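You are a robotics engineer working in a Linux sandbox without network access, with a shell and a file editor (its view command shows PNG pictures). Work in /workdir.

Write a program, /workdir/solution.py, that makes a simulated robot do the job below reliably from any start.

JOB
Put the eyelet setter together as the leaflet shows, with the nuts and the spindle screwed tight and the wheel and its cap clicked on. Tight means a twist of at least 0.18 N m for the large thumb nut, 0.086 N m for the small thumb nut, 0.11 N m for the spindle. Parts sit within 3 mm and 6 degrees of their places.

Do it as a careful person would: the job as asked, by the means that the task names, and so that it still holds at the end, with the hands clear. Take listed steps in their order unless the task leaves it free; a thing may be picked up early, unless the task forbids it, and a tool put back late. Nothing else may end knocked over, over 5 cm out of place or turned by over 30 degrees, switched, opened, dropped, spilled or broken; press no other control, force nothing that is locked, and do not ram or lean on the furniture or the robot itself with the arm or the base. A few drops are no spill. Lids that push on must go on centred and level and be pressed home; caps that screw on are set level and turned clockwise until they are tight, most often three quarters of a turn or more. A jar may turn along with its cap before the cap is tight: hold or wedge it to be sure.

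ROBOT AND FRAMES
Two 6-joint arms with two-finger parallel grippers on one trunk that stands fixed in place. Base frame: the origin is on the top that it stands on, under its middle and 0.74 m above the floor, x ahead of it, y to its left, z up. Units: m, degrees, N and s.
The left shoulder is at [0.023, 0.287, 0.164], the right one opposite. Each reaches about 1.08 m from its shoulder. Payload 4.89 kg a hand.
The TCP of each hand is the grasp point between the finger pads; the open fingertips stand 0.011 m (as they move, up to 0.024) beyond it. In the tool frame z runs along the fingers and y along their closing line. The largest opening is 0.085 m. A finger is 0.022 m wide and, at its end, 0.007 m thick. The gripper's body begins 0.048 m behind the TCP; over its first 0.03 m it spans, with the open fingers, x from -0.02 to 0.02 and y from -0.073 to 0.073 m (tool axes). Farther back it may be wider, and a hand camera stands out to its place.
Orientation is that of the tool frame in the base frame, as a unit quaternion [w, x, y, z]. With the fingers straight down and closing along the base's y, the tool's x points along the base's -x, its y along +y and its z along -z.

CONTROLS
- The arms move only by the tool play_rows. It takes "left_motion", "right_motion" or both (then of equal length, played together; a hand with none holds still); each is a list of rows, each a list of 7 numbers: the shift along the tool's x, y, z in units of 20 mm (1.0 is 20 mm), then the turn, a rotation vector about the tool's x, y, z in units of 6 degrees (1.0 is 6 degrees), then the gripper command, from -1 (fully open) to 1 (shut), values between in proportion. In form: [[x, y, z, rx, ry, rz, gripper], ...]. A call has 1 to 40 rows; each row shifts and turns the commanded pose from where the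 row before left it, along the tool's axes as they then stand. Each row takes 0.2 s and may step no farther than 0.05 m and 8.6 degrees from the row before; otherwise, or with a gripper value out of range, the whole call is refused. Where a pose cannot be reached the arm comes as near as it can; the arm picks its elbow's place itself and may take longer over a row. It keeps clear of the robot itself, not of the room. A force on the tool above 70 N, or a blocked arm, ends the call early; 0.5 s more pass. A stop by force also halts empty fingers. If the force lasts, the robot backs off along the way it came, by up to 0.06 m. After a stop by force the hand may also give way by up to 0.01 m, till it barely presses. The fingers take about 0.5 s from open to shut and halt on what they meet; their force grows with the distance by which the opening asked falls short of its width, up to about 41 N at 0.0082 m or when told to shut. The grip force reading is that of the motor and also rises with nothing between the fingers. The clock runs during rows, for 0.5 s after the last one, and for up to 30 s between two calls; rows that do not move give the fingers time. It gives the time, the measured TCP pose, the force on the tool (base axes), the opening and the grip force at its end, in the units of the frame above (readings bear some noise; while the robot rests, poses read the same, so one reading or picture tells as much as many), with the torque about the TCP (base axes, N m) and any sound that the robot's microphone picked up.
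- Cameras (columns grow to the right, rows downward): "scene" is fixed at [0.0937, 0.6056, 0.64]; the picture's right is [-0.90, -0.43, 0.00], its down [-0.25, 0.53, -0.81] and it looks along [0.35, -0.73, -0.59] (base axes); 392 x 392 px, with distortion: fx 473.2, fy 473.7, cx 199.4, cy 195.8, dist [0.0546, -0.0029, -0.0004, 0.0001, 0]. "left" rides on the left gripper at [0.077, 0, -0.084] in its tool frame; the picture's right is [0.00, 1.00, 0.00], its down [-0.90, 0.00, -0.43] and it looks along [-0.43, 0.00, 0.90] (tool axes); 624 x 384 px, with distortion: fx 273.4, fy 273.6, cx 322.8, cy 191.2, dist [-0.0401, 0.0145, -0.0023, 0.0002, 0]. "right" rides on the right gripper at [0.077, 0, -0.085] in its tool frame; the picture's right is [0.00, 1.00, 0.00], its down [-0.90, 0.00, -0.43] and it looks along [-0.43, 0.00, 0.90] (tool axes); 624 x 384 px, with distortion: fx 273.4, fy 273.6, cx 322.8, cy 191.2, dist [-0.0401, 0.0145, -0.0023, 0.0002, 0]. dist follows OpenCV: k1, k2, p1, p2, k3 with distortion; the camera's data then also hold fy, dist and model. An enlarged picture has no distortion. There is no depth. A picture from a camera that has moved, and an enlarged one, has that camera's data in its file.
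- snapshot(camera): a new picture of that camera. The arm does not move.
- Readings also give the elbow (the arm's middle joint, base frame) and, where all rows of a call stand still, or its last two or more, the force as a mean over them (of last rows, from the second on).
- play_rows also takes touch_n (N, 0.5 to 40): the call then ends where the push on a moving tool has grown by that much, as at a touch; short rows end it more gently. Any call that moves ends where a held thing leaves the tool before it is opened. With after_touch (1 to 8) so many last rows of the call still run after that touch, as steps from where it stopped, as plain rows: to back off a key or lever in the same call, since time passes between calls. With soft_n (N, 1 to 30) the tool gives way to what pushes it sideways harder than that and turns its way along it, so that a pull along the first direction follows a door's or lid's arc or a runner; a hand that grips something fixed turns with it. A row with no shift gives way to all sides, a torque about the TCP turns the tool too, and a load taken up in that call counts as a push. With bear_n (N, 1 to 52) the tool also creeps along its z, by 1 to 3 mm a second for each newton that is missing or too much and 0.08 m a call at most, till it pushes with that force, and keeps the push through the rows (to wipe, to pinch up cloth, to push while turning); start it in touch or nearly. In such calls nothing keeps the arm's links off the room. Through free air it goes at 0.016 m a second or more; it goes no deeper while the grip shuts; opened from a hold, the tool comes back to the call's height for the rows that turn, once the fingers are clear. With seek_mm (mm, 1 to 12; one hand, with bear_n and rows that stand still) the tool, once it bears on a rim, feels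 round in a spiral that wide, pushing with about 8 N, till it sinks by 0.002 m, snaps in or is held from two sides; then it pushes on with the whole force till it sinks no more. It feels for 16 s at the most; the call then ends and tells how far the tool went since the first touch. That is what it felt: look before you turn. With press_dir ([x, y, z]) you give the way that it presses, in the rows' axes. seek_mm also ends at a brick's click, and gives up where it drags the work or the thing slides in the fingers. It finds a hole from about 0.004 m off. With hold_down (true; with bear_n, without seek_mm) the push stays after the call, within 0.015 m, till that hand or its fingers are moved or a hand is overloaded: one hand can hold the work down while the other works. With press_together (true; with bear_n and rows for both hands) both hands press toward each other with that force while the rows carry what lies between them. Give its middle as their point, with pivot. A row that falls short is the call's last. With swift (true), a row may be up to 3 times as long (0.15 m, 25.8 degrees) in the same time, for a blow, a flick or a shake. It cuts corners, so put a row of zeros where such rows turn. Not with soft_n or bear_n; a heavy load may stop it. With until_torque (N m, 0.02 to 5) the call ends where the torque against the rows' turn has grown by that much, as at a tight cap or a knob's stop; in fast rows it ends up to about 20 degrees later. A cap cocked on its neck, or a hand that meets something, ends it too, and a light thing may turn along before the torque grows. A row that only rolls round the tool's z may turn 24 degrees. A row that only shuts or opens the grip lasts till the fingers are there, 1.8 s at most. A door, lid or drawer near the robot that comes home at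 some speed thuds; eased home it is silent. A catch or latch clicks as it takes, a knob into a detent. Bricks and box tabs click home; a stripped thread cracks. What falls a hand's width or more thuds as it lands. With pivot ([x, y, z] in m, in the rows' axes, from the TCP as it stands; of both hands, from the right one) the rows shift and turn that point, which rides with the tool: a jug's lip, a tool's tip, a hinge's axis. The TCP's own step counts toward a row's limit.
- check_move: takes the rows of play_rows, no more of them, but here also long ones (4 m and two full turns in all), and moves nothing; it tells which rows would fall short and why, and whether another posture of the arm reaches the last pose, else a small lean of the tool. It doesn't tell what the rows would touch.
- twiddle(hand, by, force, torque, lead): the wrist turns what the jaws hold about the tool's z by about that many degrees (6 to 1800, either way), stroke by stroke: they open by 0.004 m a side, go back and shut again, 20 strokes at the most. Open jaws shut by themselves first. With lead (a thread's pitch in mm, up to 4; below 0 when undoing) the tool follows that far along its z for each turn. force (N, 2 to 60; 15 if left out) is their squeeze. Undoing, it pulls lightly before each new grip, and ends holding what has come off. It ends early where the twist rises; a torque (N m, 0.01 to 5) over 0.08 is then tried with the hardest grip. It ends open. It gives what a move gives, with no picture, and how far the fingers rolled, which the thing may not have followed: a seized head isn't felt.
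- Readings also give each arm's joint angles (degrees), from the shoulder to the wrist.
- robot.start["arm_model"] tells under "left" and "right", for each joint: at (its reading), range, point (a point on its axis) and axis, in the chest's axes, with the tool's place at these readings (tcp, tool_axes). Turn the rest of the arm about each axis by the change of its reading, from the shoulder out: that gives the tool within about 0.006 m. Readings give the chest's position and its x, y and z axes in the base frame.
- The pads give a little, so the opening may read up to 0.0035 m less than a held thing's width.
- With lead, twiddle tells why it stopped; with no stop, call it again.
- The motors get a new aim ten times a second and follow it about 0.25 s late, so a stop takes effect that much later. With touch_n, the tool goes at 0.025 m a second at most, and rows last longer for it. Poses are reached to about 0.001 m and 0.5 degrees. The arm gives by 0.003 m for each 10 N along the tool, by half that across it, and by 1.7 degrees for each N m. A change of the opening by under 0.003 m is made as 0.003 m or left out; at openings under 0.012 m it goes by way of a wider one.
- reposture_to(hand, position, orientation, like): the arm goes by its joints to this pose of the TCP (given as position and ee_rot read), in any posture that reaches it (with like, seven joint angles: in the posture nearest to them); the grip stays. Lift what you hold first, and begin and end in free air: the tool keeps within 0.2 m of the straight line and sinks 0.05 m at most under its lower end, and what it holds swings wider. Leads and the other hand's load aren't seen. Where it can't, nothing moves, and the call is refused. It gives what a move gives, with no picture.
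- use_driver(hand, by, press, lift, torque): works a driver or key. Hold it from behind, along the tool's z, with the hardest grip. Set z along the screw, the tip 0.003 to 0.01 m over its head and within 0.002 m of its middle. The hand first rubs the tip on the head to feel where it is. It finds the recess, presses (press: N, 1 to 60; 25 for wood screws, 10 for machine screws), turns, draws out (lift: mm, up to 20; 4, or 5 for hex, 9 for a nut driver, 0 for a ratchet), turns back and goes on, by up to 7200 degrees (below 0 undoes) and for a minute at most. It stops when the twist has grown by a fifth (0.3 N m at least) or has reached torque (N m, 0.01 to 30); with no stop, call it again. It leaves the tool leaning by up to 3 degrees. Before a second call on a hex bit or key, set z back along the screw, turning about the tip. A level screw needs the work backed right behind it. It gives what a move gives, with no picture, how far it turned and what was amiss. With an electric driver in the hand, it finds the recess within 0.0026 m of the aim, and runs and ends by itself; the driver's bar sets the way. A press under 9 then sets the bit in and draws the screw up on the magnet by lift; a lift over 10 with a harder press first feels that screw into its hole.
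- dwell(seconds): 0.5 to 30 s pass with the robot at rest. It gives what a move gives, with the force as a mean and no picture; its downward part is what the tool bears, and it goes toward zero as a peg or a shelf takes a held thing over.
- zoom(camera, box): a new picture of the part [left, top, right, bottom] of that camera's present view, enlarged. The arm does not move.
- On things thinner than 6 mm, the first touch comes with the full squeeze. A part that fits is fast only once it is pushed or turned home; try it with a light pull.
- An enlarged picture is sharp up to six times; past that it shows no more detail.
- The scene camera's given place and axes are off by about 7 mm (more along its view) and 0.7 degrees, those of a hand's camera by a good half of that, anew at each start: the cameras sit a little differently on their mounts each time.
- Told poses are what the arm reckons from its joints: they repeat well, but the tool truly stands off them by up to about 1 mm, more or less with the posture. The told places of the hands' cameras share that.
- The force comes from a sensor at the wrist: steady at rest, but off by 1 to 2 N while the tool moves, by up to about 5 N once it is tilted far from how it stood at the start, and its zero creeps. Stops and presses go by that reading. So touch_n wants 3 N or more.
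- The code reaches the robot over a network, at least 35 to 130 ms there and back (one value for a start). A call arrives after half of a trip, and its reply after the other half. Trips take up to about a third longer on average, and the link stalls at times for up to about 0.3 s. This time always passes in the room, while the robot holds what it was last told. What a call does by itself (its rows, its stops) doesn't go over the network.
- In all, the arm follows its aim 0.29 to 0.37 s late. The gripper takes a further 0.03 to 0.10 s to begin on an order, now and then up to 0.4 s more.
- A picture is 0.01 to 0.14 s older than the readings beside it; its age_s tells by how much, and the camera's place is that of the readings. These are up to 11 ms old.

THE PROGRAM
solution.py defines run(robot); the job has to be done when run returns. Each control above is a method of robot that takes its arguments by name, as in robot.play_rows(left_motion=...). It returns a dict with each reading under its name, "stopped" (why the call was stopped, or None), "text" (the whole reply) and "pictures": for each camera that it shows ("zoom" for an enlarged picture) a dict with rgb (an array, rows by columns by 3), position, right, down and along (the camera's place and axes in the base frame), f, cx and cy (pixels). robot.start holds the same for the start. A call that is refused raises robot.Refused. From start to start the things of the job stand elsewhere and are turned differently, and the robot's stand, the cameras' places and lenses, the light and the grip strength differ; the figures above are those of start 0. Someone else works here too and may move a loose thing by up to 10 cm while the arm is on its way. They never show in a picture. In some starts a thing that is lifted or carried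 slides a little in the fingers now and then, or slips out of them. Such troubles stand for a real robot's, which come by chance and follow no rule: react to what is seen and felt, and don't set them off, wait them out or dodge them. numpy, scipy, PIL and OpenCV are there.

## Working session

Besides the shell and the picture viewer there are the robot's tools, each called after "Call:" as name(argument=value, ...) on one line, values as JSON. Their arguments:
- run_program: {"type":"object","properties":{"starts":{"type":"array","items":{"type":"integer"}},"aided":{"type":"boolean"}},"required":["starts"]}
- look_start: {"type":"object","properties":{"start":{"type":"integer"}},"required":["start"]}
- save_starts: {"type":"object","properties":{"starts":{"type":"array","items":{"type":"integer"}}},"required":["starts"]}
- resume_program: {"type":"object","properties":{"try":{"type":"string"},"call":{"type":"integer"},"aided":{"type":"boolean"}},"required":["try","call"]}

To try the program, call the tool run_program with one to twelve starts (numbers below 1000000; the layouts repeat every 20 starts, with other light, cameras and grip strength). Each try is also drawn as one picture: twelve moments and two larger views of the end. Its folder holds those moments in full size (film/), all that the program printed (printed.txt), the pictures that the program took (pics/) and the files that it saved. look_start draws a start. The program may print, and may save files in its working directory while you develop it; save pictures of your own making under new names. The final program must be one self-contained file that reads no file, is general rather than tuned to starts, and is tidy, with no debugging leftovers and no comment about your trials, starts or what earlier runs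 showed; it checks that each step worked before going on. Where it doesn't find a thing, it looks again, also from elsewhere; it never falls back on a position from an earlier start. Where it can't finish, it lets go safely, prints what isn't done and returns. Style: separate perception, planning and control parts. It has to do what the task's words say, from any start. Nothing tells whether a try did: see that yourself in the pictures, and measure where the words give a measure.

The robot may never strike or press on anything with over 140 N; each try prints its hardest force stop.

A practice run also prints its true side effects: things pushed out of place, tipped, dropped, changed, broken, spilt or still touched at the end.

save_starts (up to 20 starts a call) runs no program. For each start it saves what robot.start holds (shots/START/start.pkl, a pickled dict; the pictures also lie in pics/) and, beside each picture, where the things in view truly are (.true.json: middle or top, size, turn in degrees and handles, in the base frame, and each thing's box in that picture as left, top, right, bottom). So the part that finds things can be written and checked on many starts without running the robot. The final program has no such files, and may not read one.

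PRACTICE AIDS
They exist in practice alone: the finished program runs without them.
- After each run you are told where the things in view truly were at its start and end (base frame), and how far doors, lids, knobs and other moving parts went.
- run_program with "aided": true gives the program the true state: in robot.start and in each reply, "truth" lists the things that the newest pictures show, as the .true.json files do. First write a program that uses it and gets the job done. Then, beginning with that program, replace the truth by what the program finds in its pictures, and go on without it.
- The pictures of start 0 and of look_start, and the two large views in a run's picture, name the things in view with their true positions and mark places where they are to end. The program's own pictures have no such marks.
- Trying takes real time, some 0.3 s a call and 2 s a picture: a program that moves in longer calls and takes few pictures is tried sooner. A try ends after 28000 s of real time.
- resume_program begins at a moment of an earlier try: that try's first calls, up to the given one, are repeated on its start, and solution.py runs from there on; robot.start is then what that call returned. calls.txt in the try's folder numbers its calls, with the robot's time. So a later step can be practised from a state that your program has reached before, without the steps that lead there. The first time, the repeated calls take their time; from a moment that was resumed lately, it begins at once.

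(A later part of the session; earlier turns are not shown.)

```bash
cd /workdir && grep -n "CHAOS" runs/046_start67/*.txt | head -20; echo; tail -60 runs/046_start76/log.txt
```

```text
runs/046_start67/log.txt:9:[77 84] CHAOS drop cloth fence [253.   10.2  59.6] t30.2 y-106
runs/046_start67/log.txt:28:[135 154] CHAOS drop lower die [403.6 126.9  80.7] t29.8 y2
runs/046_start67/log.txt:182:[577 764] CHAOS drop buffer [314.4 193.7  74.4] t24.6 y1
runs/046_start67/log.txt:212:[660 863] CHAOS drop yoke [336.5 -71.2 117.1] t17.2 y161
runs/046_start67/log.txt:238:[735 953] CHAOS drop large thumb nut [285.5 -49.2 121.2] t23.1 y-3
runs/046_start67/log.txt:290:[894 1200] CHAOS drop large thumb nut [311.6 165.2 116.7] t26.5 y2
runs/046_start67/log.txt:356:[1103 1508] CHAOS drop spindle [ 492.4 -114.8   97.2] t25.6 y5
runs/046_start67/log.txt:407:[1266 1757] CHAOS drop hand wheel [447.3 178.2 115.9] t29.4 y0
runs/046_start67/log.txt:439:[1336 1841] CHAOS drop hub cap [397.4 -44.6 126.6] t47.5 y-0

[420 532]    cannot reach
[421 532]    cannot reach
[421 532] SETBACK the arm has no way to where it should go
[421 532] PRINT Another attempt, since the arm has no way to where it should go.
[424 535]    cannot reach
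[425 535]    cannot reach
[426 535]    cannot reach
[426 535] SETBACK the arm has no way to where it should go
[426 535] PRINT Another attempt, since the arm has no way to where it should go.
[429 538]    cannot reach
[430 538]    cannot reach
[431 538]    cannot reach
[431 538] SETBACK the arm has no way to where it should go
[431 538] PRINT Another attempt, since the arm has no way to where it should go.
[433 542]    ! play_rows None {'right hand out of reach, approached as far as the arm can': 'row 4 (row 4: joint 3 at its end (1 is at the shoulder); short by 0.007 m and 0.0 degrees)'}
[436 544]    cannot reach
[437 544]    cannot reach
[438 544]    cannot reach
[438 544] SETBACK the arm has no way to where it should go
[438 544] PRINT Another attempt, since the arm has no way to where it should go.
[440 547]    ! play_rows None {'right hand out of reach, approached as far as the arm can': 'row 1 (row 1: joint 3 at its end (1 is at the shoulder); short by 0.014 m and 0.0 degrees)'}
[442 550]    ! play_rows None {'right hand out of reach, approached as far as the arm can': 'row 1 (row 1: joint 3 at its end (1 is at the shoulder); short by 0.007 m and 0.0 degrees)'}
[443 551] SETBACK the hand didn't get where it should
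[444 551]    cannot reach
[445 551]    cannot reach
[446 551]    cannot reach
[446 551] SETBACK the arm has no way to where it should go
[446 551] PRINT Another attempt, since the arm has no way to where it should go.
[448 554]    ! play_rows None {'right hand out of reach, approached as far as the arm can': 'row 1 (row 1: joint 3 at its end (1 is at the shoulder); short by 0.008 m and 0.0 degrees)'}
[450 556]    ! play_rows None {'right hand out of reach, approached as far as the arm can': 'row 1 (row 1: joint 3 at its end (1 is at the shoulder); short by 0.008 m and 0.0 degrees)'}
[451 558] SETBACK the hand didn't get where it should
[452 558]    cannot reach
[453 558]    cannot reach
[454 558]    cannot reach
[454 558] SETBACK the arm has no way to where it should go
[454 558] PRINT Stopped, since the arm has no way to where it should go. Not fitted: return spring, return spring, ram plate, buffer, buffer, top punch, yoke, large thumb nut, large thumb nut, spindle, hand wheel, hub cap.
[456 561]    ! play_rows None {'right hand out of reach, approached as far as the arm can': 'row 1 (row 1: joint 3 at its end (1 is at the shoulder); short by 0.007 m and 0.0 degrees)'}
[458 563]    ! play_rows None {'right hand out of reach, approached as far as the arm can': 'row 1 (row 1: joint 3 at its end (1 is at the shoulder); short by 0.009 m and 0.0 degrees)'}
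[459 565] SETBACK the hand didn't get where it should
[460 565]    cannot reach
[461 565]    cannot reach
[462 565]    cannot reach
[462 565] SETBACK the arm has no way to where it should go
[462 565] PRINT Another attempt, since the arm has no way to where it should go.
[464 567]    ! play_rows None {'right hand out of reach, approached as far as the arm can': 'row 1 (row 1: joint 3 at its end (1 is at the shoulder); short by 0.008 m and 0.0 degrees)'}
[466 570]    ! play_rows None {'right hand out of reach, approached as far as the arm can': 'row 1 (row 1: joint 3 at its end (1 is at the shoulder); short by 0.008 m and 0.0 degrees)'}
[467 571] SETBACK the hand didn't get where it should
[468 571]    cannot reach
[469 571]    cannot reach
[470 571]    cannot reach
[470 571] SETBACK the arm has no way to where it should go
[470 571] PRINT Another attempt, since the arm has no way to where it should go.
[472 574]    ! play_rows None {'right hand out of reach, approached as far as the arm can': 'row 1 (row 1: joint 3 at its end (1 is at the shoulder); short by 0.008 m and 0.0 degrees)'}
[474 576]    ! play_rows None {'right hand out of reach, approached as far as the arm can': 'row 1 (row 1: joint 3 at its end (1 is at the shoulder); short by 0.008 m and 0.0 degrees)'}
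[475 578] SETBACK the hand didn't get where it should
[476 578]    cannot reach
[477 578]    cannot reach
[478 578]    cannot reach
[478 578] SETBACK the arm has no way to where it should go
[478 578] END
```

```bash
cd /workdir; grep -n "" runs/046_start76/log.txt | sed -n '95,150p'; grep -n -i "drop" runs/046_start67/log.txt | head -30
```

```text
95:[340 448] search: missing [] holders 3 new [('spring', 0.67, 0)]
96:[340 448]  around ('[ 348.8 -136.    31. ] t0.0 y-3', 0.67)
97:[344 452]  close return spring 0.03 [ 350.  -136.2   31. ] t0.0 y-3 moved [ 1.2  -0.16  0.  ]
98:[356 462] search: missing [] holders 3 new [('spring', 0.72, 89)]
99:[356 462]  around ('[ 524.  -150.2   19.2] t89.9 y150', 0.72)
100:[360 467]  close return spring 0.19 [459.4 -13.9   9. ] t0.1 y0 moved [-1.51 -0.58 -0.  ]
101:[372 475] search: missing [] holders 3 new [('spring', 0.58, 85)]
102:[372 475]  around ('[510.4 -19.3  18.9] t89.9 y-160', 0.58)
103:[376 480]  close return spring 0.6 [509.9 -21.6  18.9] t89.9 y-162 moved [-0.29 -1.03  0.  ]
104:[382 491]   feel False r [111.   70.4  25.4] aim[-0.2  0.3  0.1] roll139 F[-1.2 -0.2 -0.3] T[ 0.05 -0.16  0.02] gap40.3/0.0
105:[384 492]  jaws 0.71 off [-0.89 -0.05 -0.  ]
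106:[385 494]  picked r [110.8  70.4  45.8] aim[-0.1  0.2 -0.3] roll139 F[-0.9 -0.2 -1.5] T[ 0.04 -0.14  0.  ] gap20.4/51.4 lean 0.16
107:[385 494]  set_down [457.6 146.9  19.2] t89.9 y58 mat
108:[388 497]  inhand 0.68
109:[389 502]   feel True r [ 96.6 245.1  25.5] aim[-0.2  0.   0. ] roll-14 F[-0.9  0.2  0.4] T[ 0.   -0.13  0.01] gap20.4/50.4
110:[395 506]  close return spring 0.66 [457.6 147.2  19.2] t89.9 y55 moved [-0.04  0.43 -0.  ]
111:[397 506]    cannot reach
112:[398 506]    cannot reach
113:[399 506]    cannot reach
114:[404 515]   feel False r [103.6 249.6  27.1] aim[-0.2 -0.2  0.5] roll168 F[-1.5  0.6  0.5] T[-0.05 -0.23  0.12] gap40.9/0.0
115:[406 516]  jaws 0.96 off [-1.04 -0.19  0.01]
116:[407 518]  picked r [103.5 249.8  47.8] aim[-0.1 -0.3 -0.2] roll168 F[-1.9  0.8 -0.2] T[-0.08 -0.26  0.11] gap20.7/51.1 lean 31.4
117:[407 518]  set_down [438.4 150.5   9. ] t0.0 y-71 mat
118:[410 522]  inhand 0.66
119:[411 526]   feel True r [ 54.4 255.7  28.8] aim[-0.  -0.1  0. ] roll50 F[-0.5 -3.2  0.9] T[ 0.2  -0.04  0.24] gap20.7/50.9
120:[414 529]    cannot reach
121:[415 529]    cannot reach
122:[416 529]    cannot reach
123:[416 529] SETBACK the arm has no way to where it should go
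124:[416 529] PRINT Another attempt, since the arm has no way to where it should go.
125:[419 532]    cannot reach
126:[420 532]    cannot reach
127:[421 532]    cannot reach
128:[421 532] SETBACK the arm has no way to where it should go
129:[421 532] PRINT Another attempt, since the arm has no way to where it should go.
130:[424 535]    cannot reach
131:[425 535]    cannot reach
132:[426 535]    cannot reach
133:[426 535] SETBACK the arm has no way to where it should go
134:[426 535] PRINT Another attempt, since the arm has no way to where it should go.
135:[429 538]    cannot reach
136:[430 538]    cannot reach
137:[431 538]    cannot reach
138:[431 538] SETBACK the arm has no way to where it should go
139:[431 538] PRINT Another attempt, since the arm has no way to where it should go.
140:[433 542]    ! play_rows None {'right hand out of reach, approached as far as the arm can': 'row 4 (row 4: joint 3 at its end (1 is at the shoulder); short by 0.007 m and 0.0 degrees)'}
141:[436 544]    cannot reach
142:[437 544]    cannot reach
143:[438 544]    cannot reach
144:[438 544] SETBACK the arm has no way to where it should go
145:[438 544] PRINT Another attempt, since the arm has no way to where it should go.
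146:[440 547]    ! play_rows None {'right hand out of reach, approached as far as the arm can': 'row 1 (row 1: joint 3 at its end (1 is at the shoulder); short by 0.014 m and 0.0 degrees)'}
147:[442 550]    ! play_rows None {'right hand out of reach, approached as far as the arm can': 'row 1 (row 1: joint 3 at its end (1 is at the shoulder); short by 0.007 m and 0.0 degrees)'}
148:[443 551] SETBACK the hand didn't get where it should
149:[444 551]    cannot reach
150:[445 551]    cannot reach
9:[77 84] CHAOS drop cloth fence [253.   10.2  59.6] t30.2 y-106
28:[135 154] CHAOS drop lower die [403.6 126.9  80.7] t29.8 y2
182:[577 764] CHAOS drop buffer [314.4 193.7  74.4] t24.6 y1
212:[660 863] CHAOS drop yoke [336.5 -71.2 117.1] t17.2 y161
238:[735 953] CHAOS drop large thumb nut [285.5 -49.2 121.2] t23.1 y-3
290:[894 1200] CHAOS drop large thumb nut [311.6 165.2 116.7] t26.5 y2
356:[1103 1508] CHAOS drop spindle [ 492.4 -114.8   97.2] t25.6 y5
407:[1266 1757] CHAOS drop hand wheel [447.3 178.2 115.9] t29.4 y0
439:[1336 1841] CHAOS drop hub cap [397.4 -44.6 126.6] t47.5 y-0
```

```bash
cd /workdir && cat src/g_control.py
```

```text
# ======================================================================================
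# Control
# ======================================================================================

ROW_SHIFT, ROW_TURN, MOST_ROWS = 0.02, 6.0, 40
GIVE = 0.4 * MM                     # of the arm along the tool, for each newton
READING_NOISE = np.diag(np.repeat([0.3 * MM, np.radians(0.12)], 3) ** 2)


def rows_between(start, poses, openings):
    """The rows of play_rows that lead from start through the poses, each with its opening of the jaws."""
    rows = []
    for pose, opening in zip(poses, np.broadcast_to(openings, len(poses))):
        step = start.inverse() @ pose
        spin = np.degrees(Rotation.from_matrix(step.R).as_rotvec())
        command = np.clip(1 - 2 * opening / WIDEST_GAP, -1, 1)
        rows.append(np.r_[step.p / ROW_SHIFT, spin / ROW_TURN, command].round(7).tolist())
        start = pose
    return rows


def rolled(start, degrees, step=23.5):
    """The poses of a clockwise roll about the tool's axis."""
    count = int(np.ceil(abs(degrees) / step))
    return [start.turned(turn(start.axis, degrees * (i + 1) / count)) for i in range(count)]


class Hand:
    """One arm: its readings and the moves that it can make.

    Rows start from the commanded pose, which can't be read. So it is tracked here as aim, with the covariance doubt.
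    """

    def __init__(self, robot, side):
        self.robot, self.side = robot, side
        self.arm = Arm(robot.start, side)
        self.opening = WIDEST_GAP
        self.snaps = 0              # heard so far
        self.read(robot.start)
        self.lose_aim()
        picture = robot.start["pictures"][side]
        self.lens = picture["f"], np.array([picture["cx"], picture["cy"]]), np.array(picture["rgb"].shape[1::-1])
        self.told_mount = self.arm.tool_at_start.inverse() @ told_camera(picture)
        self.fix = CameraFix()

    # ---- readings

    def read(self, reply):
        w, x, y, z = reply[self.side + "_ee_rot"]
        self.pose = Pose(reply[self.side + "_position"], Rotation.from_quat([x, y, z, w]).as_matrix())
        self.force = np.array(reply[self.side + "_force"])
        self.torque = np.array(reply[self.side + "_wrist_torque"])
        self.gap = reply[self.side + "_finger_gap"]
        self.grip = reply[self.side + "_grip_force"]
        self.stopped = reply["stopped"]
        self.snaps += "snap" in reply.get("heard", "")

    def learn_aim(self):
        """Takes a reading in free air as one more noisy measure of the commanded pose."""
        if not self.is_at(self.aim):
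            return self.lose_aim()
        gain = self.doubt @ np.linalg.inv(self.doubt + READING_NOISE)
        self.aim = self.aim.nudged(gain @ twist_between(self.aim, self.pose))
        self.doubt = self.doubt - gain @ self.doubt + 0.02 * READING_NOISE

    def lose_aim(self):
        """After a call that moved the commanded pose by itself."""
        self.aim, self.doubt = self.pose, READING_NOISE

    def rest(self, seconds=0.5):
        """Gives the mean force at rest."""
        self.read(self.robot.dwell(seconds=seconds))
        return self.force

    # ---- moves

    def play(self, poses, openings=None, **options):
        """Runs one call through the poses; True if nothing stopped it."""
        rows = rows_between(self.aim, poses, self.opening if openings is None else openings)
        self.read(self.robot.play_rows(**{self.side + "_motion": rows}, **options))
        lever = np.eye(6)
        lever[:3, 3:] = np.cross(np.eye(3), poses[-1].p - self.aim.p).T
        self.aim, self.doubt = poses[-1], lever @ self.doubt @ lever.T
        if openings is not None:
            self.opening = openings[-1]
        if self.stopped and "touch_n" not in options:
            self.lose_aim()
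        return self.stopped is None

    def travel(self, *goals, step=0.04):
        """Goes through the goals in free air; True if the hand arrived."""
        for way in (goals, goals[-1:]):
            poses = self.arm.path(self.aim, way, step)
            for first in range(0, len(poses), MOST_ROWS):
                if not self.play(poses[first:first + MOST_ROWS]):
                    return False
            if not self.is_at(self.aim):
                self.rest(1.0)
            self.learn_aim()
            if self.is_at(goals[-1]):
                return True
        return False

    def is_at(self, pose):
        miss = twist_between(pose, self.pose)
        return norm(miss[:3]) < 3 * MM and norm(miss[3:]) < np.radians(1.5)

    def feel_down(self, goal, heights, newtons):
        """Goes through heights above the goal, a row each, until something is felt; True if it was."""
        poses = [goal.shifted(Z * height) for height in heights]
        for first in range(0, len(poses), MOST_ROWS):
            if not self.play(poses[first:first + MOST_ROWS], touch_n=newtons):
                self.aim = goal.shifted(Z * (self.pose.p[2] - goal.p[2]))
                self.doubt[2, 2] += READING_NOISE[2, 2]
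                return True
        return False

    def push(self, shift, newtons):
        """Moves on gently by the shift, or until the way is blocked with this force; then draws back a little."""
        if not self.play(self.arm.path(self.aim, [self.aim.shifted(shift)], 4 * MM), touch_n=newtons):
            self.lose_aim()
        self.nudge(-3 * MM * unit(shift))

    def nudge(self, shift):
        """A small move, after which the readings are a steady mean."""
        self.play([self.aim.shifted(shift)] * 4)

    def feel_round(self, newtons, radii):
        """Bears on what the tool has met and slides round on it, ever wider, until it sinks; True if it did."""
        centre, level = self.aim, self.pose.p[2]
        for shift in chain([np.zeros(3)], *(circle(radius, round(5.5 * radius / MM)) for radius in radii)):
            self.play([centre.shifted(shift - Z * newtons * GIVE)] * 2)
            if level - self.pose.p[2] > max(0.8 * MM, 0.4 * newtons * GIVE):
                return True
        self.nudge(centre.p - self.aim.p)
        return False

    def press(self, newtons):
        """Pushes down harder and harder, up to this force, until something snaps; then eases off."""
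        snaps, start, idle = self.snaps, self.aim.p[2], self.force[2]
        while self.snaps == snaps and self.force[2] - idle < newtons and start - self.pose.p[2] < 6 * MM:
            self.nudge(-Z * 1.5 * MM)
            if self.stopped:
                break
        self.nudge(Z * (self.pose.p[2] - self.aim.p[2]))

    def jaws(self, opening):
        self.play([self.aim], [opening])

    def regrip(self, pose, wide, tight):
        """Lets go, rolls back to the pose, and takes hold again."""
        poses = self.arm.path(self.aim, [self.aim.turned(turn_between(self.aim.axis, pose.axis))], 0.01)
        poses += self.arm.path(poses[-1], [Pose(pose.p, poses[-1].R), pose], 0.01)
        self.play([self.aim, *poses, pose, pose], [wide] * (len(poses) + 2) + [tight])

    def twist(self, degrees, torque):
        """Rolls clockwise until the torque has grown by so much; True if it has."""
        if self.play(rolled(self.aim, degrees), until_torque=torque):
            return False
        self.rest()
        self.lose_aim()
        return True

    def wind_up(self, degrees, torque):
        """Rolls clockwise bit by bit until it bears this torque; gives the most that it bore."""
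        most = 0.0
        for pose in rolled(self.aim, degrees, 2.0):
            self.play([pose] * 2)
            most = max(most, self.torque[2])
            if most > torque:
                break
        return most

    def can_reach(self, *goals):
        rows = rows_between(self.aim, some(self.arm.path(self.aim, goals, 0.04), MOST_ROWS), self.opening)
        try:
            return "fall short" not in self.robot.check_move(**{self.side + "_motion": rows})["text"]
        except self.robot.Refused:
            return False

    # ---- camera

    @property
    def camera(self):
        return self.pose @ self.told_mount @ self.fix.pose

    def photo(self, point, width):
        """An enlarged picture that shows about this width around a point."""
        f, centre, size = self.lens
        seen = self.camera.local(point)
        half = np.clip(f * width / seen[2], size[0] / 6, size[0]) * size / size[0] / 2
        middle = np.clip(centre + f * seen[:2] / seen[2], half, size - half)
        box = [float(v) for v in (*(middle - half), *(middle + half))]
        picture = self.robot.zoom(camera=self.side, box=box)["pictures"]["zoom"]
        return View(picture, self.fix, told_camera(picture) @ self.told_mount.inverse(), self.gap)
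```

```bash
cd /workdir && cat src/h_job.py
```

```text
# ======================================================================================
# The job
# ======================================================================================

SEARCH_RADII = np.array([1.0, 1.7, 2.5]) * MM


class Setback(Exception):
    """Something went wrong that another attempt may mend."""


def descent(height, free, enough, stride):
    """The heights of the rows of a descent from this one: close together where a touch is to be expected."""
    heights = []
    while height > -1.5 * MM or not heights:
        height -= min(stride, MM) if height > free - 4 * MM or height < enough + 4 * MM else stride
        heights.append(height)
    return heights


class Worker:
    """Works with one hand at a time while the other waits at the side."""

    def __init__(self, robot):
        self.troubles = Setback, robot.Refused
        self.hands = [Hand(robot, side) for side in ("left", "right")]
        self.hand = None
        self.bench = None
        self.load = None
        self.missed = False         # whether the last grasp went wrong
        self.left_at = None         # where the present step's part last left the fingers
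        self.fast = False           # whether that part has been screwed tight or clicked on
        self.bearings = cycle((0, 35, -35))         # so that each look is from other places than the last
        self.sideways = cycle((0.05, 0.22, 0.15))

    def persist(self, action, *arguments, attempts=8):
        """Does something, and begins it anew after each setback."""
        for attempt in range(1, attempts + 1):
            try:
                return action(*arguments)
            except self.troubles as trouble:
                if attempt == attempts:
                    raise
                print(f"Another attempt, since {trouble}.")
                with suppress(*self.troubles):
                    self.back_off(keep_load=attempt % 2)

    def back_off(self, keep_load):
        hand = self.hand
        hand.lose_aim()
        if not self.load:
            hand.jaws(min(max(hand.gap + 0.008, hand.opening, 0.03), WIDEST_GAP))
        self.move(Pose([*hand.aim.p[:2], min(hand.aim.p[2] + 0.05, 0.36)], hand.aim.R), step=0.015)
        if self.load and not keep_load:
            self.put_aside()

    # ---- getting about

    def room(self, *but):
        return Room(self.bench, self.hand.arm, but)

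    def go(self, goal):
        hand = self.hand
        ways = self.room().routes(hand.aim, goal, hand.gap, self.load) if self.bench else [[goal]]
        way = next((way for way in ways if hand.can_reach(*way)), None)
        if not way:
            raise Setback("the arm has no way to where it should go")
        self.move(*way)

    def move(self, *goals, step=0.04):
        arrived = self.hand.travel(*goals, step=step)
        self.check_load()
        if not arrived:
            if self.load:
                self.look_at_load()
            raise Setback("the hand didn't get where it should")

    def check_load(self):
        if self.load and (self.hand.gap < self.load.width - 6 * MM or self.hand.grip < 0.8):
            name, self.left_at, self.load = self.load.kind.name, self.hand.pose.at(self.load.middle), None
            raise Setback(f"the {name} slipped from the fingers")

    def use(self, hand):
        """Makes this the working hand, and takes the other out of its way."""
        if hand is not self.hand:
            self.hand = next(other for other in self.hands if other is not hand)
            self.park()
            self.hand = hand

    def park(self):
        self.go(Pose([0.45, 0.5 * self.hand.arm.outward, 0.34], DOWN))

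    # ---- looking

    def set_up(self):
        """Finds the base, learns on it how the cameras sit, and looks for the parts."""
        self.use(self.hands[0])
        self.bench = Bench(self.find_base(), [hand.arm.foot for hand in self.hands])
        views = []
        for hand in self.hands:
            self.use(hand)
            self.calibrate()
            views += self.survey()
        self.bench.fit_furniture(views)
        self.bench.search(views)

    def find_base(self):
        hand = self.hand
        for y in (0.0, 0.2, -0.2):
            self.go(eye_pose(hand.told_mount, [0.28, y, 0.46], [0.36, y, 0]))
            for place in find_base(hand.photo(hand.camera.at(Z * 0.4), 2.0))[:3]:
                view = hand.photo(place.p, 0.35)
                fits = [Thing(BASE, place.turned(turn(Z, yaw))) for yaw in (0, 180)]
                for found in fits:
                    found.pose = fit([view], [found], leeway(30, 8, 0.3, 10), 12 * MM)[0]
                    found.score = match(view, found) or 0.0
                best = max(fits, key=lambda found: found.score)
                if best.score > 0.3:
                    return Pose([*best.pose.p[:2], MAT_TOP], turn(Z, best.pose.yaw))
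        raise Setback("the base isn't to be seen")

    def calibrate(self):
        hand, base = self.hand, self.bench.base
        facing = hand.arm.facing(Pose(base.pose.p + 0.2 * Z, DOWN))
        views, hand.fix.pose = [], Pose()
        for yaw, place in CALIBRATION_POSES:
            self.go(Pose(base.pose.p + turn(Z, facing + yaw) @ place, pointing(facing + yaw)))
            views.append(hand.photo(base.pose.p + 0.04 * Z, 0.3))
        for reach in (24 * MM, 12 * MM, 6 * MM, 2 * MM):
            base.pose = fit(views, [base], leeway(50, 0.01, 0.01, 5), reach, fix=hand.fix)[0]
        base.score = min(edge_match(view, base) or 0.0 for view in views)
        if base.score < 0.35:
            raise Setback("the pictures of the base don't agree")

    def survey(self, sideways=0.15):
        """Pictures of the whole bench from the working hand's side."""
        hand, middle = self.hand, self.bench.mat.pose.at([-0.09, 0, MAT_TOP])
        views = []
        for x in (0.14, -0.04, -0.22):
            eye = np.r_[middle[:2] + [0.4 * x - 0.09, hand.arm.outward * sideways], 0.46]
            poses = [eye_pose(hand.told_mount, eye + ahead * X, middle + x * X) for ahead in (0, 0.06, 0.12)]
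            pose = next(filter(hand.can_reach, poses), None)
            if pose:
                self.go(pose)
                views += [hand.photo(middle + [x, y, 0], 0.42) for y in (0.19, -0.19)]
        return views

    def look_everywhere(self):
        views, sideways = [], next(self.sideways)
        for hand in sorted(self.hands, key=lambda hand: hand is not self.hand):
            self.use(hand)
            views += self.survey(sideways)
        self.bench.loose = []
        self.bench.search(views)

    def views_around(self, point, lowest):
        """Takes the hand to three sides of a point in turn, and gives its height above the point at each."""
        hand, start, aside = self.hand, self.hand.arm.angles(self.hand.aim)[1], next(self.bearings)
        for yaw, higher in ((0, 0), (120 + aside, 0.03), (-120 + aside, 0.1)):
            poses = viewpoints(self.room(), point, start + yaw, lowest + higher, hand.gap)
            pose = next(filter(hand.can_reach, islice(poses, 5)), None)
            if pose:
                self.go(pose)
                yield pose.p[2] - point[2]

    def look_around(self, point, kind):
        """Searches the surroundings of a point; gives the part of that kind that turns up there, or None."""
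        bench, before = self.bench, list(self.bench.loose)
        views = [self.hand.photo(point, 0.11 + height) for height in self.views_around(point, 0.09)]
        bench.search(views, (0.5, 0.48, 0.48))
        for found in bench.loose:
            if found.kind is kind and found not in before:
                others = [thing for thing in bench.things if thing is not found]
                found.pose = look_from_around(views, found, bench.floor(found.middle), others)
                return found
        return None

    def locate(self, kind):
        """A loose part of that kind."""
        for again in (False, True, True):
            if again:
                self.look_everywhere()
            things = [thing for thing in self.bench.loose if thing.kind is kind]
            if things:
                return min(things, key=lambda thing: norm(thing.middle - self.hand.aim.p))
        raise Setback(f"no {kind.name} is to be seen")

    def inspect(self, thing, axes):
        """Looks at a loose part from close above; gives it as it really lies, or None if it isn't there."""
        bench = self.bench
        self.go(Pose(thing.middle - axes[:, 2] * (0.085 + thing.kind.shape.middle[2]), axes))
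        bench.loose.remove(thing)
        found = look_closely(self.hand.photo(thing.middle, 0.2), thing, bench.things)
        if self.missed or found.score < 0.52 or abs(wrap(found.pose.tilt, 90)) > 3:
            self.missed = False
            return self.look_around(thing.middle, thing.kind)
        bench.loose.append(found)
        return found

    def photo_of(self, load):
        return self.hand.photo(self.hand.pose.at(load.middle), max(0.07, 2.6 * load.kind.shape.radius))

    def look_at_load(self):
        """Measures the load anew; True if it has slid in the fingers."""
        load, before = self.load, Thing(self.load.kind, self.load.pose)
        load.follow(self.photo_of(load), [*self.bench.setter, *self.bench.holders])
        self.check_load()
        ends = load.kind.shape.vertices
        return np.linalg.norm(load.pose.at(ends) - before.pose.at(ends), axis=1).max() > 1.2 * MM

    def look_at_setter(self, point, others):
        """Measures the setter anew, most exactly around a point, with these other things before it."""
        view = self.hand.photo((point + self.bench.base.middle) / 2, 0.26)
        if not self.bench.locate_setter(view, point, others):
            raise Setback("the setter isn't where it was")
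        return view

    def examine(self, step):
        """The step's part, if it is at or straight above its place; else None."""
        bench, views, found = self.bench, [], None
        seated = Thing(step.kind, bench.seat(step))
        for _ in self.views_around(seated.middle, max(bench.top, seated.top) + 0.055 - seated.middle[2]):
            views.append(self.look_at_setter(seated.middle, [seated]))
            found = bench.look_above_seat(views, step, [0.0])
            if found.score > 0.5:
                return found
        if views:
            found = bench.look_above_seat(views, step, [0.0, *np.arange(3 * MM, step.way + 2 * MM, 2 * MM)])
        return found if found and found.score > 0.33 else None

    def track_down(self, step):
        """Looks where the step's part has got to since it left the fingers; gives it if it is at or above its place."""
        below = np.r_[self.left_at[:2], self.bench.floor(self.left_at)]
        found = self.examine(step) if norm((below - self.bench.seat(step).p)[:2]) < 0.03 else None
        if found and found.score > 0.45:
            return found
        elsewhere = step.kind not in self.bench.missing() or self.look_around(below, step.kind)
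        return None if elsewhere else found

    # ---- picking up

    def fetch(self, kind):
        """Ends with a part of that kind upright in the working hand."""
        for attempt in range(8):
            thing = self.locate(kind)
            seen = self.inspect(thing, self.choose_hand(thing, attempt))
            if not seen or norm(seen.middle - thing.middle) > 0.012:
                continue
            room, ahead = self.room(seen), self.hand.aim.R[:, 0]
            grasps = straight_grasps(room, seen)[:6]
            for grasp in sorted(grasps, key=lambda grasp: angle_between(seen.pose.R @ grasp.tool.R[:, 0], ahead) > 10):
                if self.reaches(seen.pose @ grasp.tool):
                    return self.pick(seen, grasp)
            self.rearrange(seen, room)
        raise Setback(f"the {kind.name} can't be taken")

    def reaches(self, *tools):
        """Whether the hand can get to these poses in turn, each from above."""
        corners = [Pose([*tool.p[:2], height], tool.R) for tool in tools for height in (0.2, tool.p[2], 0.2)]
        return self.hand.can_reach(*corners[:-1])

    def choose_hand(self, thing, attempt):
        """Goes on with a hand that can get at the thing; gives the axes with which it should look at it."""
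        hands = sorted(self.hands, key=lambda hand: -hand.arm.outward * thing.middle[1] - 0.04 * (hand is self.hand))
        for hand in hands[::-1] if attempt % 4 == 3 else hands:
            self.use(hand)
            for tool in approaches(self.room(thing), thing):
                if self.reaches(tool):
                    return tool.R
        self.bench.loose.remove(thing)
        raise Setback(f"the {thing.kind.name} lies out of reach")

    def reach_down(self, tool, kind):
        """Brings the fingers down beside a part of that kind, the last stretch by feel."""
        hand = self.hand
        self.go(tool.shifted(Z * 0.03))
        if hand.feel_down(tool, np.arange(27, -1, -3) * MM, 6.0) and hand.pose.p[2] > tool.p[2] + 2 * MM:
            raise Setback(f"something is in the way at the {kind.name}")

    def take_hold(self, thing, grasp):
        hand, kind = self.hand, thing.kind
        tool, room = thing.pose @ grasp.tool, self.room(thing)
        roomy = (grasp.opening(play) for play in (0.02, 0.014) if room.clearance(tool, grasp.opening(play)) > 5 * MM)
        hand.jaws(next(roomy, grasp.opening()))
        self.missed = True
        self.reach_down(tool, kind)
        hand.jaws(grasp.width - 2.5 * MM if kind.soft else 0.0)
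        held = Thing(kind, grasp.tool.inverse())
        held.pose.p[[0, 2]] = hand.pose.local(thing.pose.p)[[0, 2]]
        view = self.photo_of(held)
        seen = look_in_jaws(view, kind, held.pose)
        felt = -4.5 * MM < hand.gap - grasp.width < 2 * MM
        if not felt or seen.score < 0.3 or norm(seen.middle - held.middle) > 2 * MM:
            raise Setback(f"the {kind.name} wasn't where the jaws closed")
        self.load, self.missed = Load(kind, held.pose, grasp.width, view), False

    def pick(self, thing, grasp):
        self.take_hold(thing, grasp)
        self.bench.loose.remove(thing)
        self.move(self.hand.aim.shifted(Z * (0.02 + thing.kind.shank)), step=0.015)

    def rearrange(self, thing, room):
        """Sets a part upright, or else moves it to where it can be taken better."""
        for grasp, goals, holder in chain(rightings(room, thing), shiftings(room, thing)):
            tool = thing.pose @ grasp.tool
            if goals and self.reaches(tool):
                goal = next((goal for goal in goals[:6] if self.reaches(tool, goal @ grasp.tool)), None)
                if goal:
                    self.pick(thing, grasp)
                    return self.set_down(goal, holder)
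        for tool, shift in islice(shoves(room, thing), 12):
            if self.reaches(tool, tool.shifted(shift)):
                return self.shove(thing, tool, shift)

    def shove(self, thing, tool, shift):
        self.hand.jaws(0.0)
        self.reach_down(tool, thing.kind)
        self.hand.push(shift, 8.0)
        thing.pose = thing.pose.shifted((self.hand.pose.p - tool.p) * [1, 1, 0])
        self.move(self.hand.aim.shifted(Z * 0.04), step=0.015)

    # ---- putting down

    def tool_for(self, pose):
        """Where the tool has to be for its load to be at this pose."""
        return pose @ self.load.pose.inverse()

    def put_aside(self):
        """Puts the load where it can be taken again; failing that, on whatever is below it."""
        room, load = self.room(), self.load
        held = Thing(load.kind, self.hand.pose @ load.pose)
        for goals, holder in asides(room, held, Grasp(load.pose.inverse(), load.width), load.known):
            goal = next((goal for goal in goals[:6] if self.reaches(self.tool_for(goal))), None)
            if goal:
                return self.set_down(goal, holder)
        self.land(resting(load.kind, held.pose.R, held.middle, self.bench.floor(held.middle)))
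        self.left_at, self.load = held.middle, None
        self.let_go()

    def set_down(self, goal, holder):
        """Puts the load into a holder or on the mat."""
        kind = self.load.kind
        self.go(self.tool_for(goal).shifted(Z * (0.025 + kind.shank * bool(holder))))
        self.look_at_load()
        if holder:
            view = self.hand.photo(holder.middle, 0.14)
            held = Thing(kind, view.tool @ self.load.pose)
            holder.pose = fit([view], [holder], leeway(5, 0.05, 0.05, 0.1), 4 * MM, [held])[0]
            goal = Pose(self.bench.in_holder(kind, holder).p, goal.R)
            self.lower(goal, kind.shank, kind.shank / 2)
        else:
            self.land(goal)
        self.load = None
        self.bench.loose.append(Thing(kind, goal))
        self.let_go()

    def land(self, goal):
        """Lowers the load toward a goal until it touches something."""
        height = self.height_above(goal)
        self.hand.feel_down(self.tool_for(goal), descent(height, height, 0.0, 3 * MM), 5.0)
        self.check_load()

    def height_above(self, seat):
        self.check_load()
        return self.hand.pose.at(self.load.pose.p)[2] - seat.p[2]

    def lower(self, seat, free, enough):
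        """Lowers the load by feel toward a seat, to within enough; it can first touch when it is free above it.

        A bar goes slowly and lightly, since it turns in the fingers and jams if one of its ends is held up.
        """
        hand, load = self.hand, self.load
        touch, stride = (6.0, 3 * MM) if load.kind.round else (3.5, 0.8 * MM)
        bearing = 4.0
        if self.height_above(seat) > free + 3 * MM:
            self.move(self.tool_for(seat).shifted(Z * (free + 3 * MM)), step=0.015)
        for _ in range(12):
            tool = self.tool_for(seat)
            hand.feel_down(tool, descent(hand.aim.p[2] - tool.p[2], free, enough, stride), max(touch, bearing))
            if self.height_above(seat) < enough:
                return
            at_entry = self.height_above(seat) > free - 4 * MM
            if (at_entry or not load.kind.soft) and self.look_at_load():
                lift = 0.5 * MM + load.kind.shape.radius * np.sin(np.radians((hand.pose @ load.pose).tilt))
                level = self.tool_for(seat).shifted(Z * (self.height_above(seat) + lift))
                hand.play(hand.arm.path(hand.aim, [level], MM, spin=1.5))
            elif hand.feel_round(bearing, SEARCH_RADII if at_entry else SEARCH_RADII[:2]):
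                seat = seat.shifted((hand.pose.p - tool.p) * [1, 1, 0])
            elif at_entry or bearing > 12:
                break
            else:
                bearing += 5.0
        raise Setback(f"the {load.kind.name} doesn't go into its place")

    def let_go(self):
        hand = self.hand
        hand.jaws(min(hand.gap + 0.009, WIDEST_GAP))
        self.move(hand.aim.shifted(Z * 0.04), step=0.015)

    # ---- fitting

    def do(self, step):
        self.left_at, self.fast = None, not step.catch
        self.bench.fitted.append(self.persist(self.fit_part, step))

    def fit_part(self, step):
        """Goes on from wherever the step's part is until it is seen in its place and is fast; gives it."""
        bench = self.bench
        for _ in range(3):
            found = self.track_down(step) if self.left_at is not None and not self.load else None
            if found and self.fast and found.pose.p[2] - bench.seat(step).p[2] < 2 * MM:
                return found
            self.bring_home(step, self.take_up_again(step, found) if found else self.line_up(step))
        raise Setback(f"the {step.kind.name} doesn't stay in its place")

    def take_up_again(self, step, thing):
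        """Takes hold of a part that is on its way into its place; gives the pose that it has to get to."""
        grasps = straight_grasps(self.room(), thing)
        if not grasps:
            raise Setback(f"the hand has no room at the {step.kind.name}")
        self.take_hold(thing, grasps[0])
        return self.bench.seat(step)

    def line_up(self, step):
        """Brings the step's part over its place and measures both; gives the pose that the part has to get to."""
        if not self.load:
            self.fetch(step.kind)
        bench, load = self.bench, self.load
        for _ in range(4):
            spin = fitting_spin(self.room(), step, Grasp(load.pose.inverse(), load.width))
            if spin is None:
                break
            seat = bench.seat(step).turned(turn(Z, spin))
            hover = Z * (bench.top + 0.022 - seat.p[2])
            tool = self.tool_for(seat).shifted(hover)
            self.go(tool.shifted(tool.R @ [-0.045, 0.06 * (step.kind.shape.radius > 0.05), 0]))
            self.look_at_setter(seat.p + Z * step.way, [Thing(step.kind, self.hand.pose @ load.pose)])
            seat = bench.seat(step).turned(turn(Z, spin))
            self.move(self.tool_for(seat).shifted(hover))
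            if not self.look_at_load() and load.known:
                return seat
        self.put_aside()
        raise Setback(f"the hand can't fit the {step.kind.name} as it holds it")

    def bring_home(self, step, seat):
        snaps = self.hand.snaps
        if step.catch:
            self.lower(seat, step.way, (step.way + step.last_stretch) / 2)
        else:
            self.lower(seat.shifted(Z * step.last_stretch), step.way - step.last_stretch, 1.5 * MM)
        height = self.height_above(seat)
        self.load, self.left_at = None, seat.p
        if step.pitch:
            self.screw(step, seat, height)
        elif step.catch:
            self.click(step, seat, snaps)
        self.fast = True
        self.let_go()

    def screw(self, step, seat, height):
        """Runs the part in the jaws down its thread from this height, stroke by stroke, and tightens it."""
        hand, kind = self.hand, step.kind
        opening, firm = kind.width + 0.007, kind.width - 4 * MM
        start, sweep = stroke_range(self.room(), seat @ straight_grasp(kind).tool, opening)
        if angle_between(hand.aim.axis, -Z) < 2 and abs(wrap(hand.aim.yaw - start.yaw)) < 4:
            hand.jaws(firm)
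        else:
            hand.regrip(start.shifted(Z * height), opening, firm)
        for _ in range(int(16 * 360 / max(sweep, 60))):
            before = hand.arm.roll(hand.aim)
            stalled = hand.twist(sweep, 0.1)
            height = max(height - step.pitch * MM * (before - hand.arm.roll(hand.aim)) / 360, 0.0)
            if stalled:
                hand.regrip(start.shifted(Z * height), opening, 0.0)
                if hand.wind_up(min(sweep, 50), step.twist + 0.15) > 1.2 * step.twist + 0.04:
                    return
            hand.regrip(start.shifted(Z * height), opening, firm)
            if hand.gap < kind.width - 3 * MM:
                break
        raise Setback(f"the {kind.name} doesn't get tight")

    def click(self, step, seat, snaps):
        """Presses the part in the jaws home, if need be with the fingertips on its top, till a new snap is heard."""
        hand = self.hand
        if hand.snaps == snaps:
            hand.press(24)
        if hand.snaps > snaps:
            return
        self.let_go()
        hand.jaws(0.0)
        top = Pose(seat.p + Z * (step.kind.shape.high[2] + tip_reach(0)), pointing(hand.arm.angles(hand.aim)[1]))
        self.move(top.shifted(Z * 8 * MM), step=0.015)
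        hand.feel_down(top, np.arange(7, -3, -1) * MM, 4.0)
        hand.press(52)
        if hand.snaps == snaps and hand.pose.p[2] > top.p[2] + 0.6 * MM:
            raise Setback(f"the {step.kind.name} doesn't click on")

    def withdraw(self):
        """Puts down what is still held, and takes the hand clear."""
        if self.load:
            self.put_aside()
        self.park()


def run(robot):
    worker, to_do = Worker(robot), list(STEPS)
    try:
        worker.persist(worker.set_up, attempts=3)
        while to_do:
            worker.do(to_do[0])
            to_do.pop(0)
        print("The eyelet setter is put together.")
    except Exception as trouble:        # whatever it was, the hand has to let go and get clear
        print(f"Stopped, since {trouble}. Not fitted: {', '.join(step.kind.name for step in to_do)}.")
        with suppress(*worker.troubles):
            worker.back_off(keep_load=False)
    with suppress(*worker.troubles):
        worker.persist(worker.withdraw, attempts=3)
```

```bash
cd /workdir && ls runs/046_start76; sed -n '405,424p' runs/046_start76/calls.txt | cut -c1-400; cat src/f_plan.py | sed -n 1,220p
```

```text
calls.txt
ck139.pkl
ck228.pkl
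ck307.pkl
ck62.pkl
film
film.png
log.txt
pics
printed.txt
solution.py
v0005.pkl
v0006.pkl
v0009.pkl
v0012.pkl
v0015.pkl
v0018.pkl
v0022.pkl
v0023.pkl
v0027.pkl
v0028.pkl
v0032.pkl
v0033.pkl
v0038.pkl
v0041.pkl
v0044.pkl
v0047.pkl
v0051.pkl
v0052.pkl
v0056.pkl
v0057.pkl
v0061.pkl
v0062.pkl
v0066.pkl
v0073.pkl
v0085.pkl
v0089.pkl
v0093.pkl
v0097.pkl
v0105.pkl
v0109.pkl
v0118.pkl
v0125.pkl
v0129.pkl
v0131.pkl
v0139.pkl
v0143.pkl
v0150.pkl
v0162.pkl
v0166.pkl
v0170.pkl
v0174.pkl
v0178.pkl
v0182.pkl
v0186.pkl
v0194.pkl
v0198.pkl
v0199.pkl
v0207.pkl
v0214.pkl
v0218.pkl
v0220.pkl
v0228.pkl
v0232.pkl
v0239.pkl
v0243.pkl
v0245.pkl
v0307.pkl
v0313.pkl
v0320.pkl
v0332.pkl
v0336.pkl
v0340.pkl
v0344.pkl
v0348.pkl
v0352.pkl
v0356.pkl
v0360.pkl
v0364.pkl
v0368.pkl
v0372.pkl
v0376.pkl
v0384.pkl
v0388.pkl
v0395.pkl
v0406.pkl
v0410.pkl
405 516.5 s play_rows
406 516.6 s zoom
407 517.9 s play_rows
408 518.0 s check_move
409 521.8 s play_rows
410 521.8 s zoom
411 526.2 s play_rows
412 527.3 s play_rows
413 528.6 s play_rows
414 528.8 s check_move
415 529.1 s check_move
416 529.3 s check_move
417 530.4 s play_rows
418 531.9 s play_rows
419 532.1 s check_move
420 532.4 s check_move
421 532.6 s check_move
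422 533.7 s play_rows
423 535.2 s play_rows
424 535.4 s check_move


# ======================================================================================
# Planning
# ======================================================================================

DOWN = np.diag([-1.0, 1.0, -1.0])
MOST_ROLL = 170
UPRIGHT = 12                        # a thing that is tilted by less counts as upright
LEAST_REACH = 0.275                 # from the shoulder to the wrist
CALIBRATION_POSES = (-120, (0, 0, 0.27)), (0, (0.03, 0.04, 0.18)), (120, (-0.02, 0, 0.19)), (0, (0.02, -0.06, 0.29))


def pointing(yaw, pitch=0.0):
    """The tool pointing down, with its camera behind it as seen along the heading yaw, and pitched back."""
    return turn(Z, yaw) @ turn(Y, pitch) @ DOWN


class Arm:
    """The build of one arm, as far as the choice of poses and paths needs it."""

    def __init__(self, start, side):
        model = start["arm_model"][side]
        chest = Pose(start["chest position"], np.array(start["chest axes"]).T)
        axes = Rotation.from_matrix(chest.R @ np.array(model["tool_axes"]).T).as_matrix()
        self.tool_at_start = Pose(start[side + "_position"], axes)
        self.foot = chest.at(model["point"][0])
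        self.outward = float(np.sign(self.foot[1]))

    def facing(self, pose):
        """The heading of the plane in which the arm bends."""
        reach = (pose.p - pose.axis * 0.242 - self.foot)[:2]
        return heading(reach) + self.outward * np.degrees(np.arcsin(min(1.0, 0.134 / norm(reach))))

    def wrist(self, pose):
        """The middles of the three wrist housings."""
        sideways = turn(Z, self.facing(pose)) @ Y
        last = pose.p - pose.axis * 0.242
        middle = last - 0.1 * unit(np.cross(pose.axis, sideways))
        return np.array([last, middle, middle + 0.127 * self.outward * sideways])

    def angles(self, pose):
        """The tool's lean from straight down, and its yaw as the last joint counts it."""
        lean = turn_between(-Z, pose.axis)
        yaw, facing = heading(-(lean.T @ pose.R)[:, 0]), self.facing(pose)
        return Rotation.from_matrix(lean).as_rotvec(), facing + wrap(yaw - facing)

    def roll(self, pose):
        """How far the last joint is from the middle of its range."""
        return self.angles(pose)[1] - self.facing(pose)

    def path(self, start, goals, step, spin=7.8):
        """Poses, a row apart, along straight lines; the last joint never passes the end of its range."""
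        poses = []
        for goal in goals:
            (lean0, yaw0), (lean1, yaw1) = self.angles(start), self.angles(goal)
            leaning = np.degrees(norm(lean1 - lean0))
            count = int(np.ceil(max(norm(goal.p - start.p) / step, leaning / (0.8 * spin), 1e-9)))
            room = count * np.sqrt(max(spin ** 2 - (leaning / count) ** 2, 0)) / (1.0 if leaning < 2 else 1.25)
            swept = np.clip(yaw1 - yaw0, -room, room)
            for t in np.arange(1, count + 1) / count:
                lean = Rotation.from_rotvec(lean0 + t * (lean1 - lean0)).as_matrix()
                poses.append(Pose(start.p + t * (goal.p - start.p), lean @ pointing(yaw0 + t * swept)))
            rest, last = yaw1 - yaw0 - swept, poses[-1]
            rolls = int(np.ceil(abs(rest) / (2.8 * spin) - 1e-9))
            poses += [last.turned(turn(-last.axis, rest * (i + 1) / rolls)) for i in range(rolls)]
            start = goal
        return poses


def eye_pose(mount, eye, target):
    """The tool pose at which its camera, at eye, has the things that lie as far ahead as target in clear view."""
    slope = np.degrees(np.arctan2(target[0] - eye[0], eye[2] - target[2]))
    axes = pointing(0, angle_between(turn(Y, 11) @ mount.axis, Z) - slope)
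    return Pose(np.asarray(eye) - axes @ mount.p, axes)


class Room:
    """What a hand has to keep clear of."""

    def __init__(self, bench, arm, but=()):
        self.bench, self.arm, self.but = bench, arm, but
        self.points = np.vstack([thing.skin for thing in bench.things if thing not in but])
        if any(bench.floor(thing.middle) > MAT_TOP for thing in but):
            self.points = self.points[self.points[:, 2] > bench.floor(self.points, MM) + MM]
        other_arm = Thing(WAITING_ARM, Pose(arm.foot * [1, -0.85, 0]))
        self.tall = np.vstack([thing.skin for thing in (*bench.setter, bench.leaflet, bench.mast, other_arm)])

    def headroom(self, points):
        """How far points are above the ground. Beside and behind the mat, unknown things may stand."""
        beyond = np.abs(self.bench.mat.pose.local(points)[:, :2]) - MAT.shape.high[:2]
        ground = self.bench.floor(points, 2 * MM)
        unseen = [np.linalg.norm(points - thing.middle, axis=1) > 0.08 for thing in self.but]
        ground[np.all([beyond[:, 1] > 0.055, *unseen], axis=0)] = 0.08
        ground[(beyond[:, 0] > 0) & (points[:, 0] > self.bench.mat.pose.p[0])] = 1.0
        return points[:, 2] - ground

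    def clearance(self, tool, gap, load=None):
        """The least distance from the hand, and from what it holds, to anything else; below 0 if it can't be there."""
        shape = gripper_shape(round(gap, 3))
        heights = self.headroom(tool.at(shape.vertices)) - np.where(shape.vertices[:, 2] > -0.03, 0.5 * MM, 0.012)
        wrist = self.arm.wrist(tool)
        cramped = abs(self.arm.roll(tool)) > MOST_ROLL or norm(wrist[0] - self.arm.foot) < LEAST_REACH
        if cramped or heights.min() < 0 or self.headroom(wrist).min() < 0.07:
            return -1.0
        near = self.points[np.linalg.norm(self.points - tool.at([0.01, 0, -0.06]), axis=1) < 0.17]
        distances = [0.04, np.linalg.norm(self.tall[:, None] - wrist, axis=2).min() - 0.06]
        if len(near):
            distances.append(shape.distance(tool.local(near)).min())
            if load:
                distances.append(load.kind.shape.distance((tool @ load.pose).local(near)).min())
        return float(min(distances))

    def routes(self, start, goal, gap, load=None):
        """The corners of clear ways, the lowest first: straight up, across, straight down. Else the least tight one."""
        def at(pose, height, axes=None):
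            return Pose([*pose.p[:2], height], pose.R if axes is None else axes)

        lowest = max(start.p[2], goal.p[2]) if norm((goal.p - start.p)[:2]) > 0.005 else min(start.p[2], goal.p[2])
        ways = []
        for height in [lowest, *np.arange(lowest + 0.03, 0.33, 0.03)]:
            up, over = at(start, height), at(goal, height)
            for turning in ([], [at(goal, height, start.R)], [at(start, height, goal.R)]):
                poses = self.arm.path(up, [*turning, over], 0.025)
                least = min(self.clearance(self.within_roll(pose), gap, load) for pose in poses)
                ways.append((least, [up, *turning, over, goal]))
                if least > 0.018:
                    yield ways[-1][1]
        least, way = max(ways, key=lambda way: way[0])
        if least <= 0.018:
            yield way

    def within_roll(self, tool):
        roll = self.arm.roll(tool)
        return tool.turned(turn(-tool.axis, np.clip(roll, 1 - MOST_ROLL, MOST_ROLL - 1) - roll))

    def ranked(self, options, enough=0.012, least=2.0 * MM):
        """Of (choice, tool pose, gap, cost) the choices that are clear, the roomiest and cheapest first."""
        scored = []
        for choice, tool, gap, cost in options:
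            clearance = self.clearance(tool, gap)
            if clearance > least:
                scored.append((min(clearance, enough) / MM - cost - abs(self.arm.roll(tool)) / 120, choice))
        return [choice for _, choice in sorted(scored, key=lambda pair: -pair[0])]


@dataclass
class Grasp:
    """Where the tool is in the frame of a thing."""
    tool: Pose
    width: float

    def opening(self, play=0.009):
        return min(self.width + play, WIDEST_GAP)


def straight_grasp(kind, spin=0.0, along=0.0):
    return Grasp(Pose([along, 0, kind.tips + tip_reach(kind.width)], pointing(spin)), kind.width)


def straight_grasps(room, thing):
    """The clear grasps along the axis of an upright thing, the best first."""
    kind = thing.kind
    if thing.pose.tilt > UPRIGHT:
        return []
    if kind.round:
        grasps = [straight_grasp(kind, spin) for spin in range(0, 360, 15)]
    else:
        grasps = [straight_grasp(kind, spin, along * MM) for spin in (0, 180) for along in (0, 8, -8, 15, -15)]
    return room.ranked((grasp, thing.pose @ grasp.tool, grasp.opening(), abs(grasp.tool.p[0]) / (4 * MM))
                       for grasp in grasps)


def approaches(room, thing):
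    """Poses of the tool at a thing from which the hand could go on to take it, the best first."""
    tools = [thing.pose @ grasp.tool for grasp in straight_grasps(room, thing)[:4]]
    for leans in ((0,), (28, -28)):
        above = [Pose(thing.middle + 0.03 * Z, pointing(yaw, lean)) for yaw in range(0, 360, 45) for lean in leans]
        tools += room.ranked((tool, tool.shifted(0.02 * Z), thing.kind.width, 0) for tool in above)[:2]
    return tools


def viewpoints(room, point, yaw, lowest, gap):
    """Clear poses from which the hand's camera sees a point from about this heading, the lowest first."""
    for height, aside, lean in product(lowest + np.arange(4) * 0.04, (0, 25, -25), (0, 25, -25)):
        axes = pointing(yaw + aside, lean)
        tool = Pose(point - axes[:, 2] * height, axes)
        if room.clearance(tool, gap) > 0.015:
            yield tool


def lean_headings(thing):
    """The headings toward which the tool can lean and still close level on a thing's flanks."""
    if UPRIGHT < thing.pose.tilt < 180 - UPRIGHT:
        return [heading(thing.pose.axis)]
    return thing.pose.yaw + np.arange(0, 360, 45 if thing.kind.round else 90)


def slanted_grasp(thing, goal, goal_floor, floor, axes, hold, along=0.0):
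    """A grasp with the tool's axes so, and with the pads clear of the floor there and at the goal.

    The pads meet the hold so far beside the thing's middle. None if they would miss it.
    """
    kind, pose = thing.kind, thing.pose
    axes = pose.R.T @ axes
    width = hold.width if kind.round or abs(axes[1, 1]) > 0.7 else 2 * kind.shape.high[0]
    beside = np.cross(axes[:, 1], pose.R[2]) * along
    tip = Z * (hold.low + hold.high) / 2 + beside + axes[:, 2] * min(9 * MM, 0.45 * width)
    for frame, level in ((pose, floor), (goal, goal_floor)):
        lack = level + 1.5 * MM - frame.at(tip + np.outer([1, -1], axes[:, 0]) * 11 * MM)[:, 2].min()
        tip = tip + max(lack, 0) * frame.R[2]
    flank = np.outer(np.arange(hold.low, hold.high, 0.5 * MM), Z) + X * beside * (not kind.round)
    flank = Pose(tip, axes).local(flank)
    covered = ((np.abs(flank[:, 0]) < 11 * MM) & (flank[:, 2] < 0)).sum() * 0.5 * MM
    grasp = Grasp(Pose(tip - axes[:, 2] * tip_reach(width), axes), width)
    snug = gripper_shape(round(width + 2 * MM, 3)).distance(grasp.tool.local(kind.shape.skin)).min() > 0
    return grasp if snug and width < WIDEST_GAP - 0.008 and covered >= 4 * MM else None


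def leaning(toward, lean, flipped):
```

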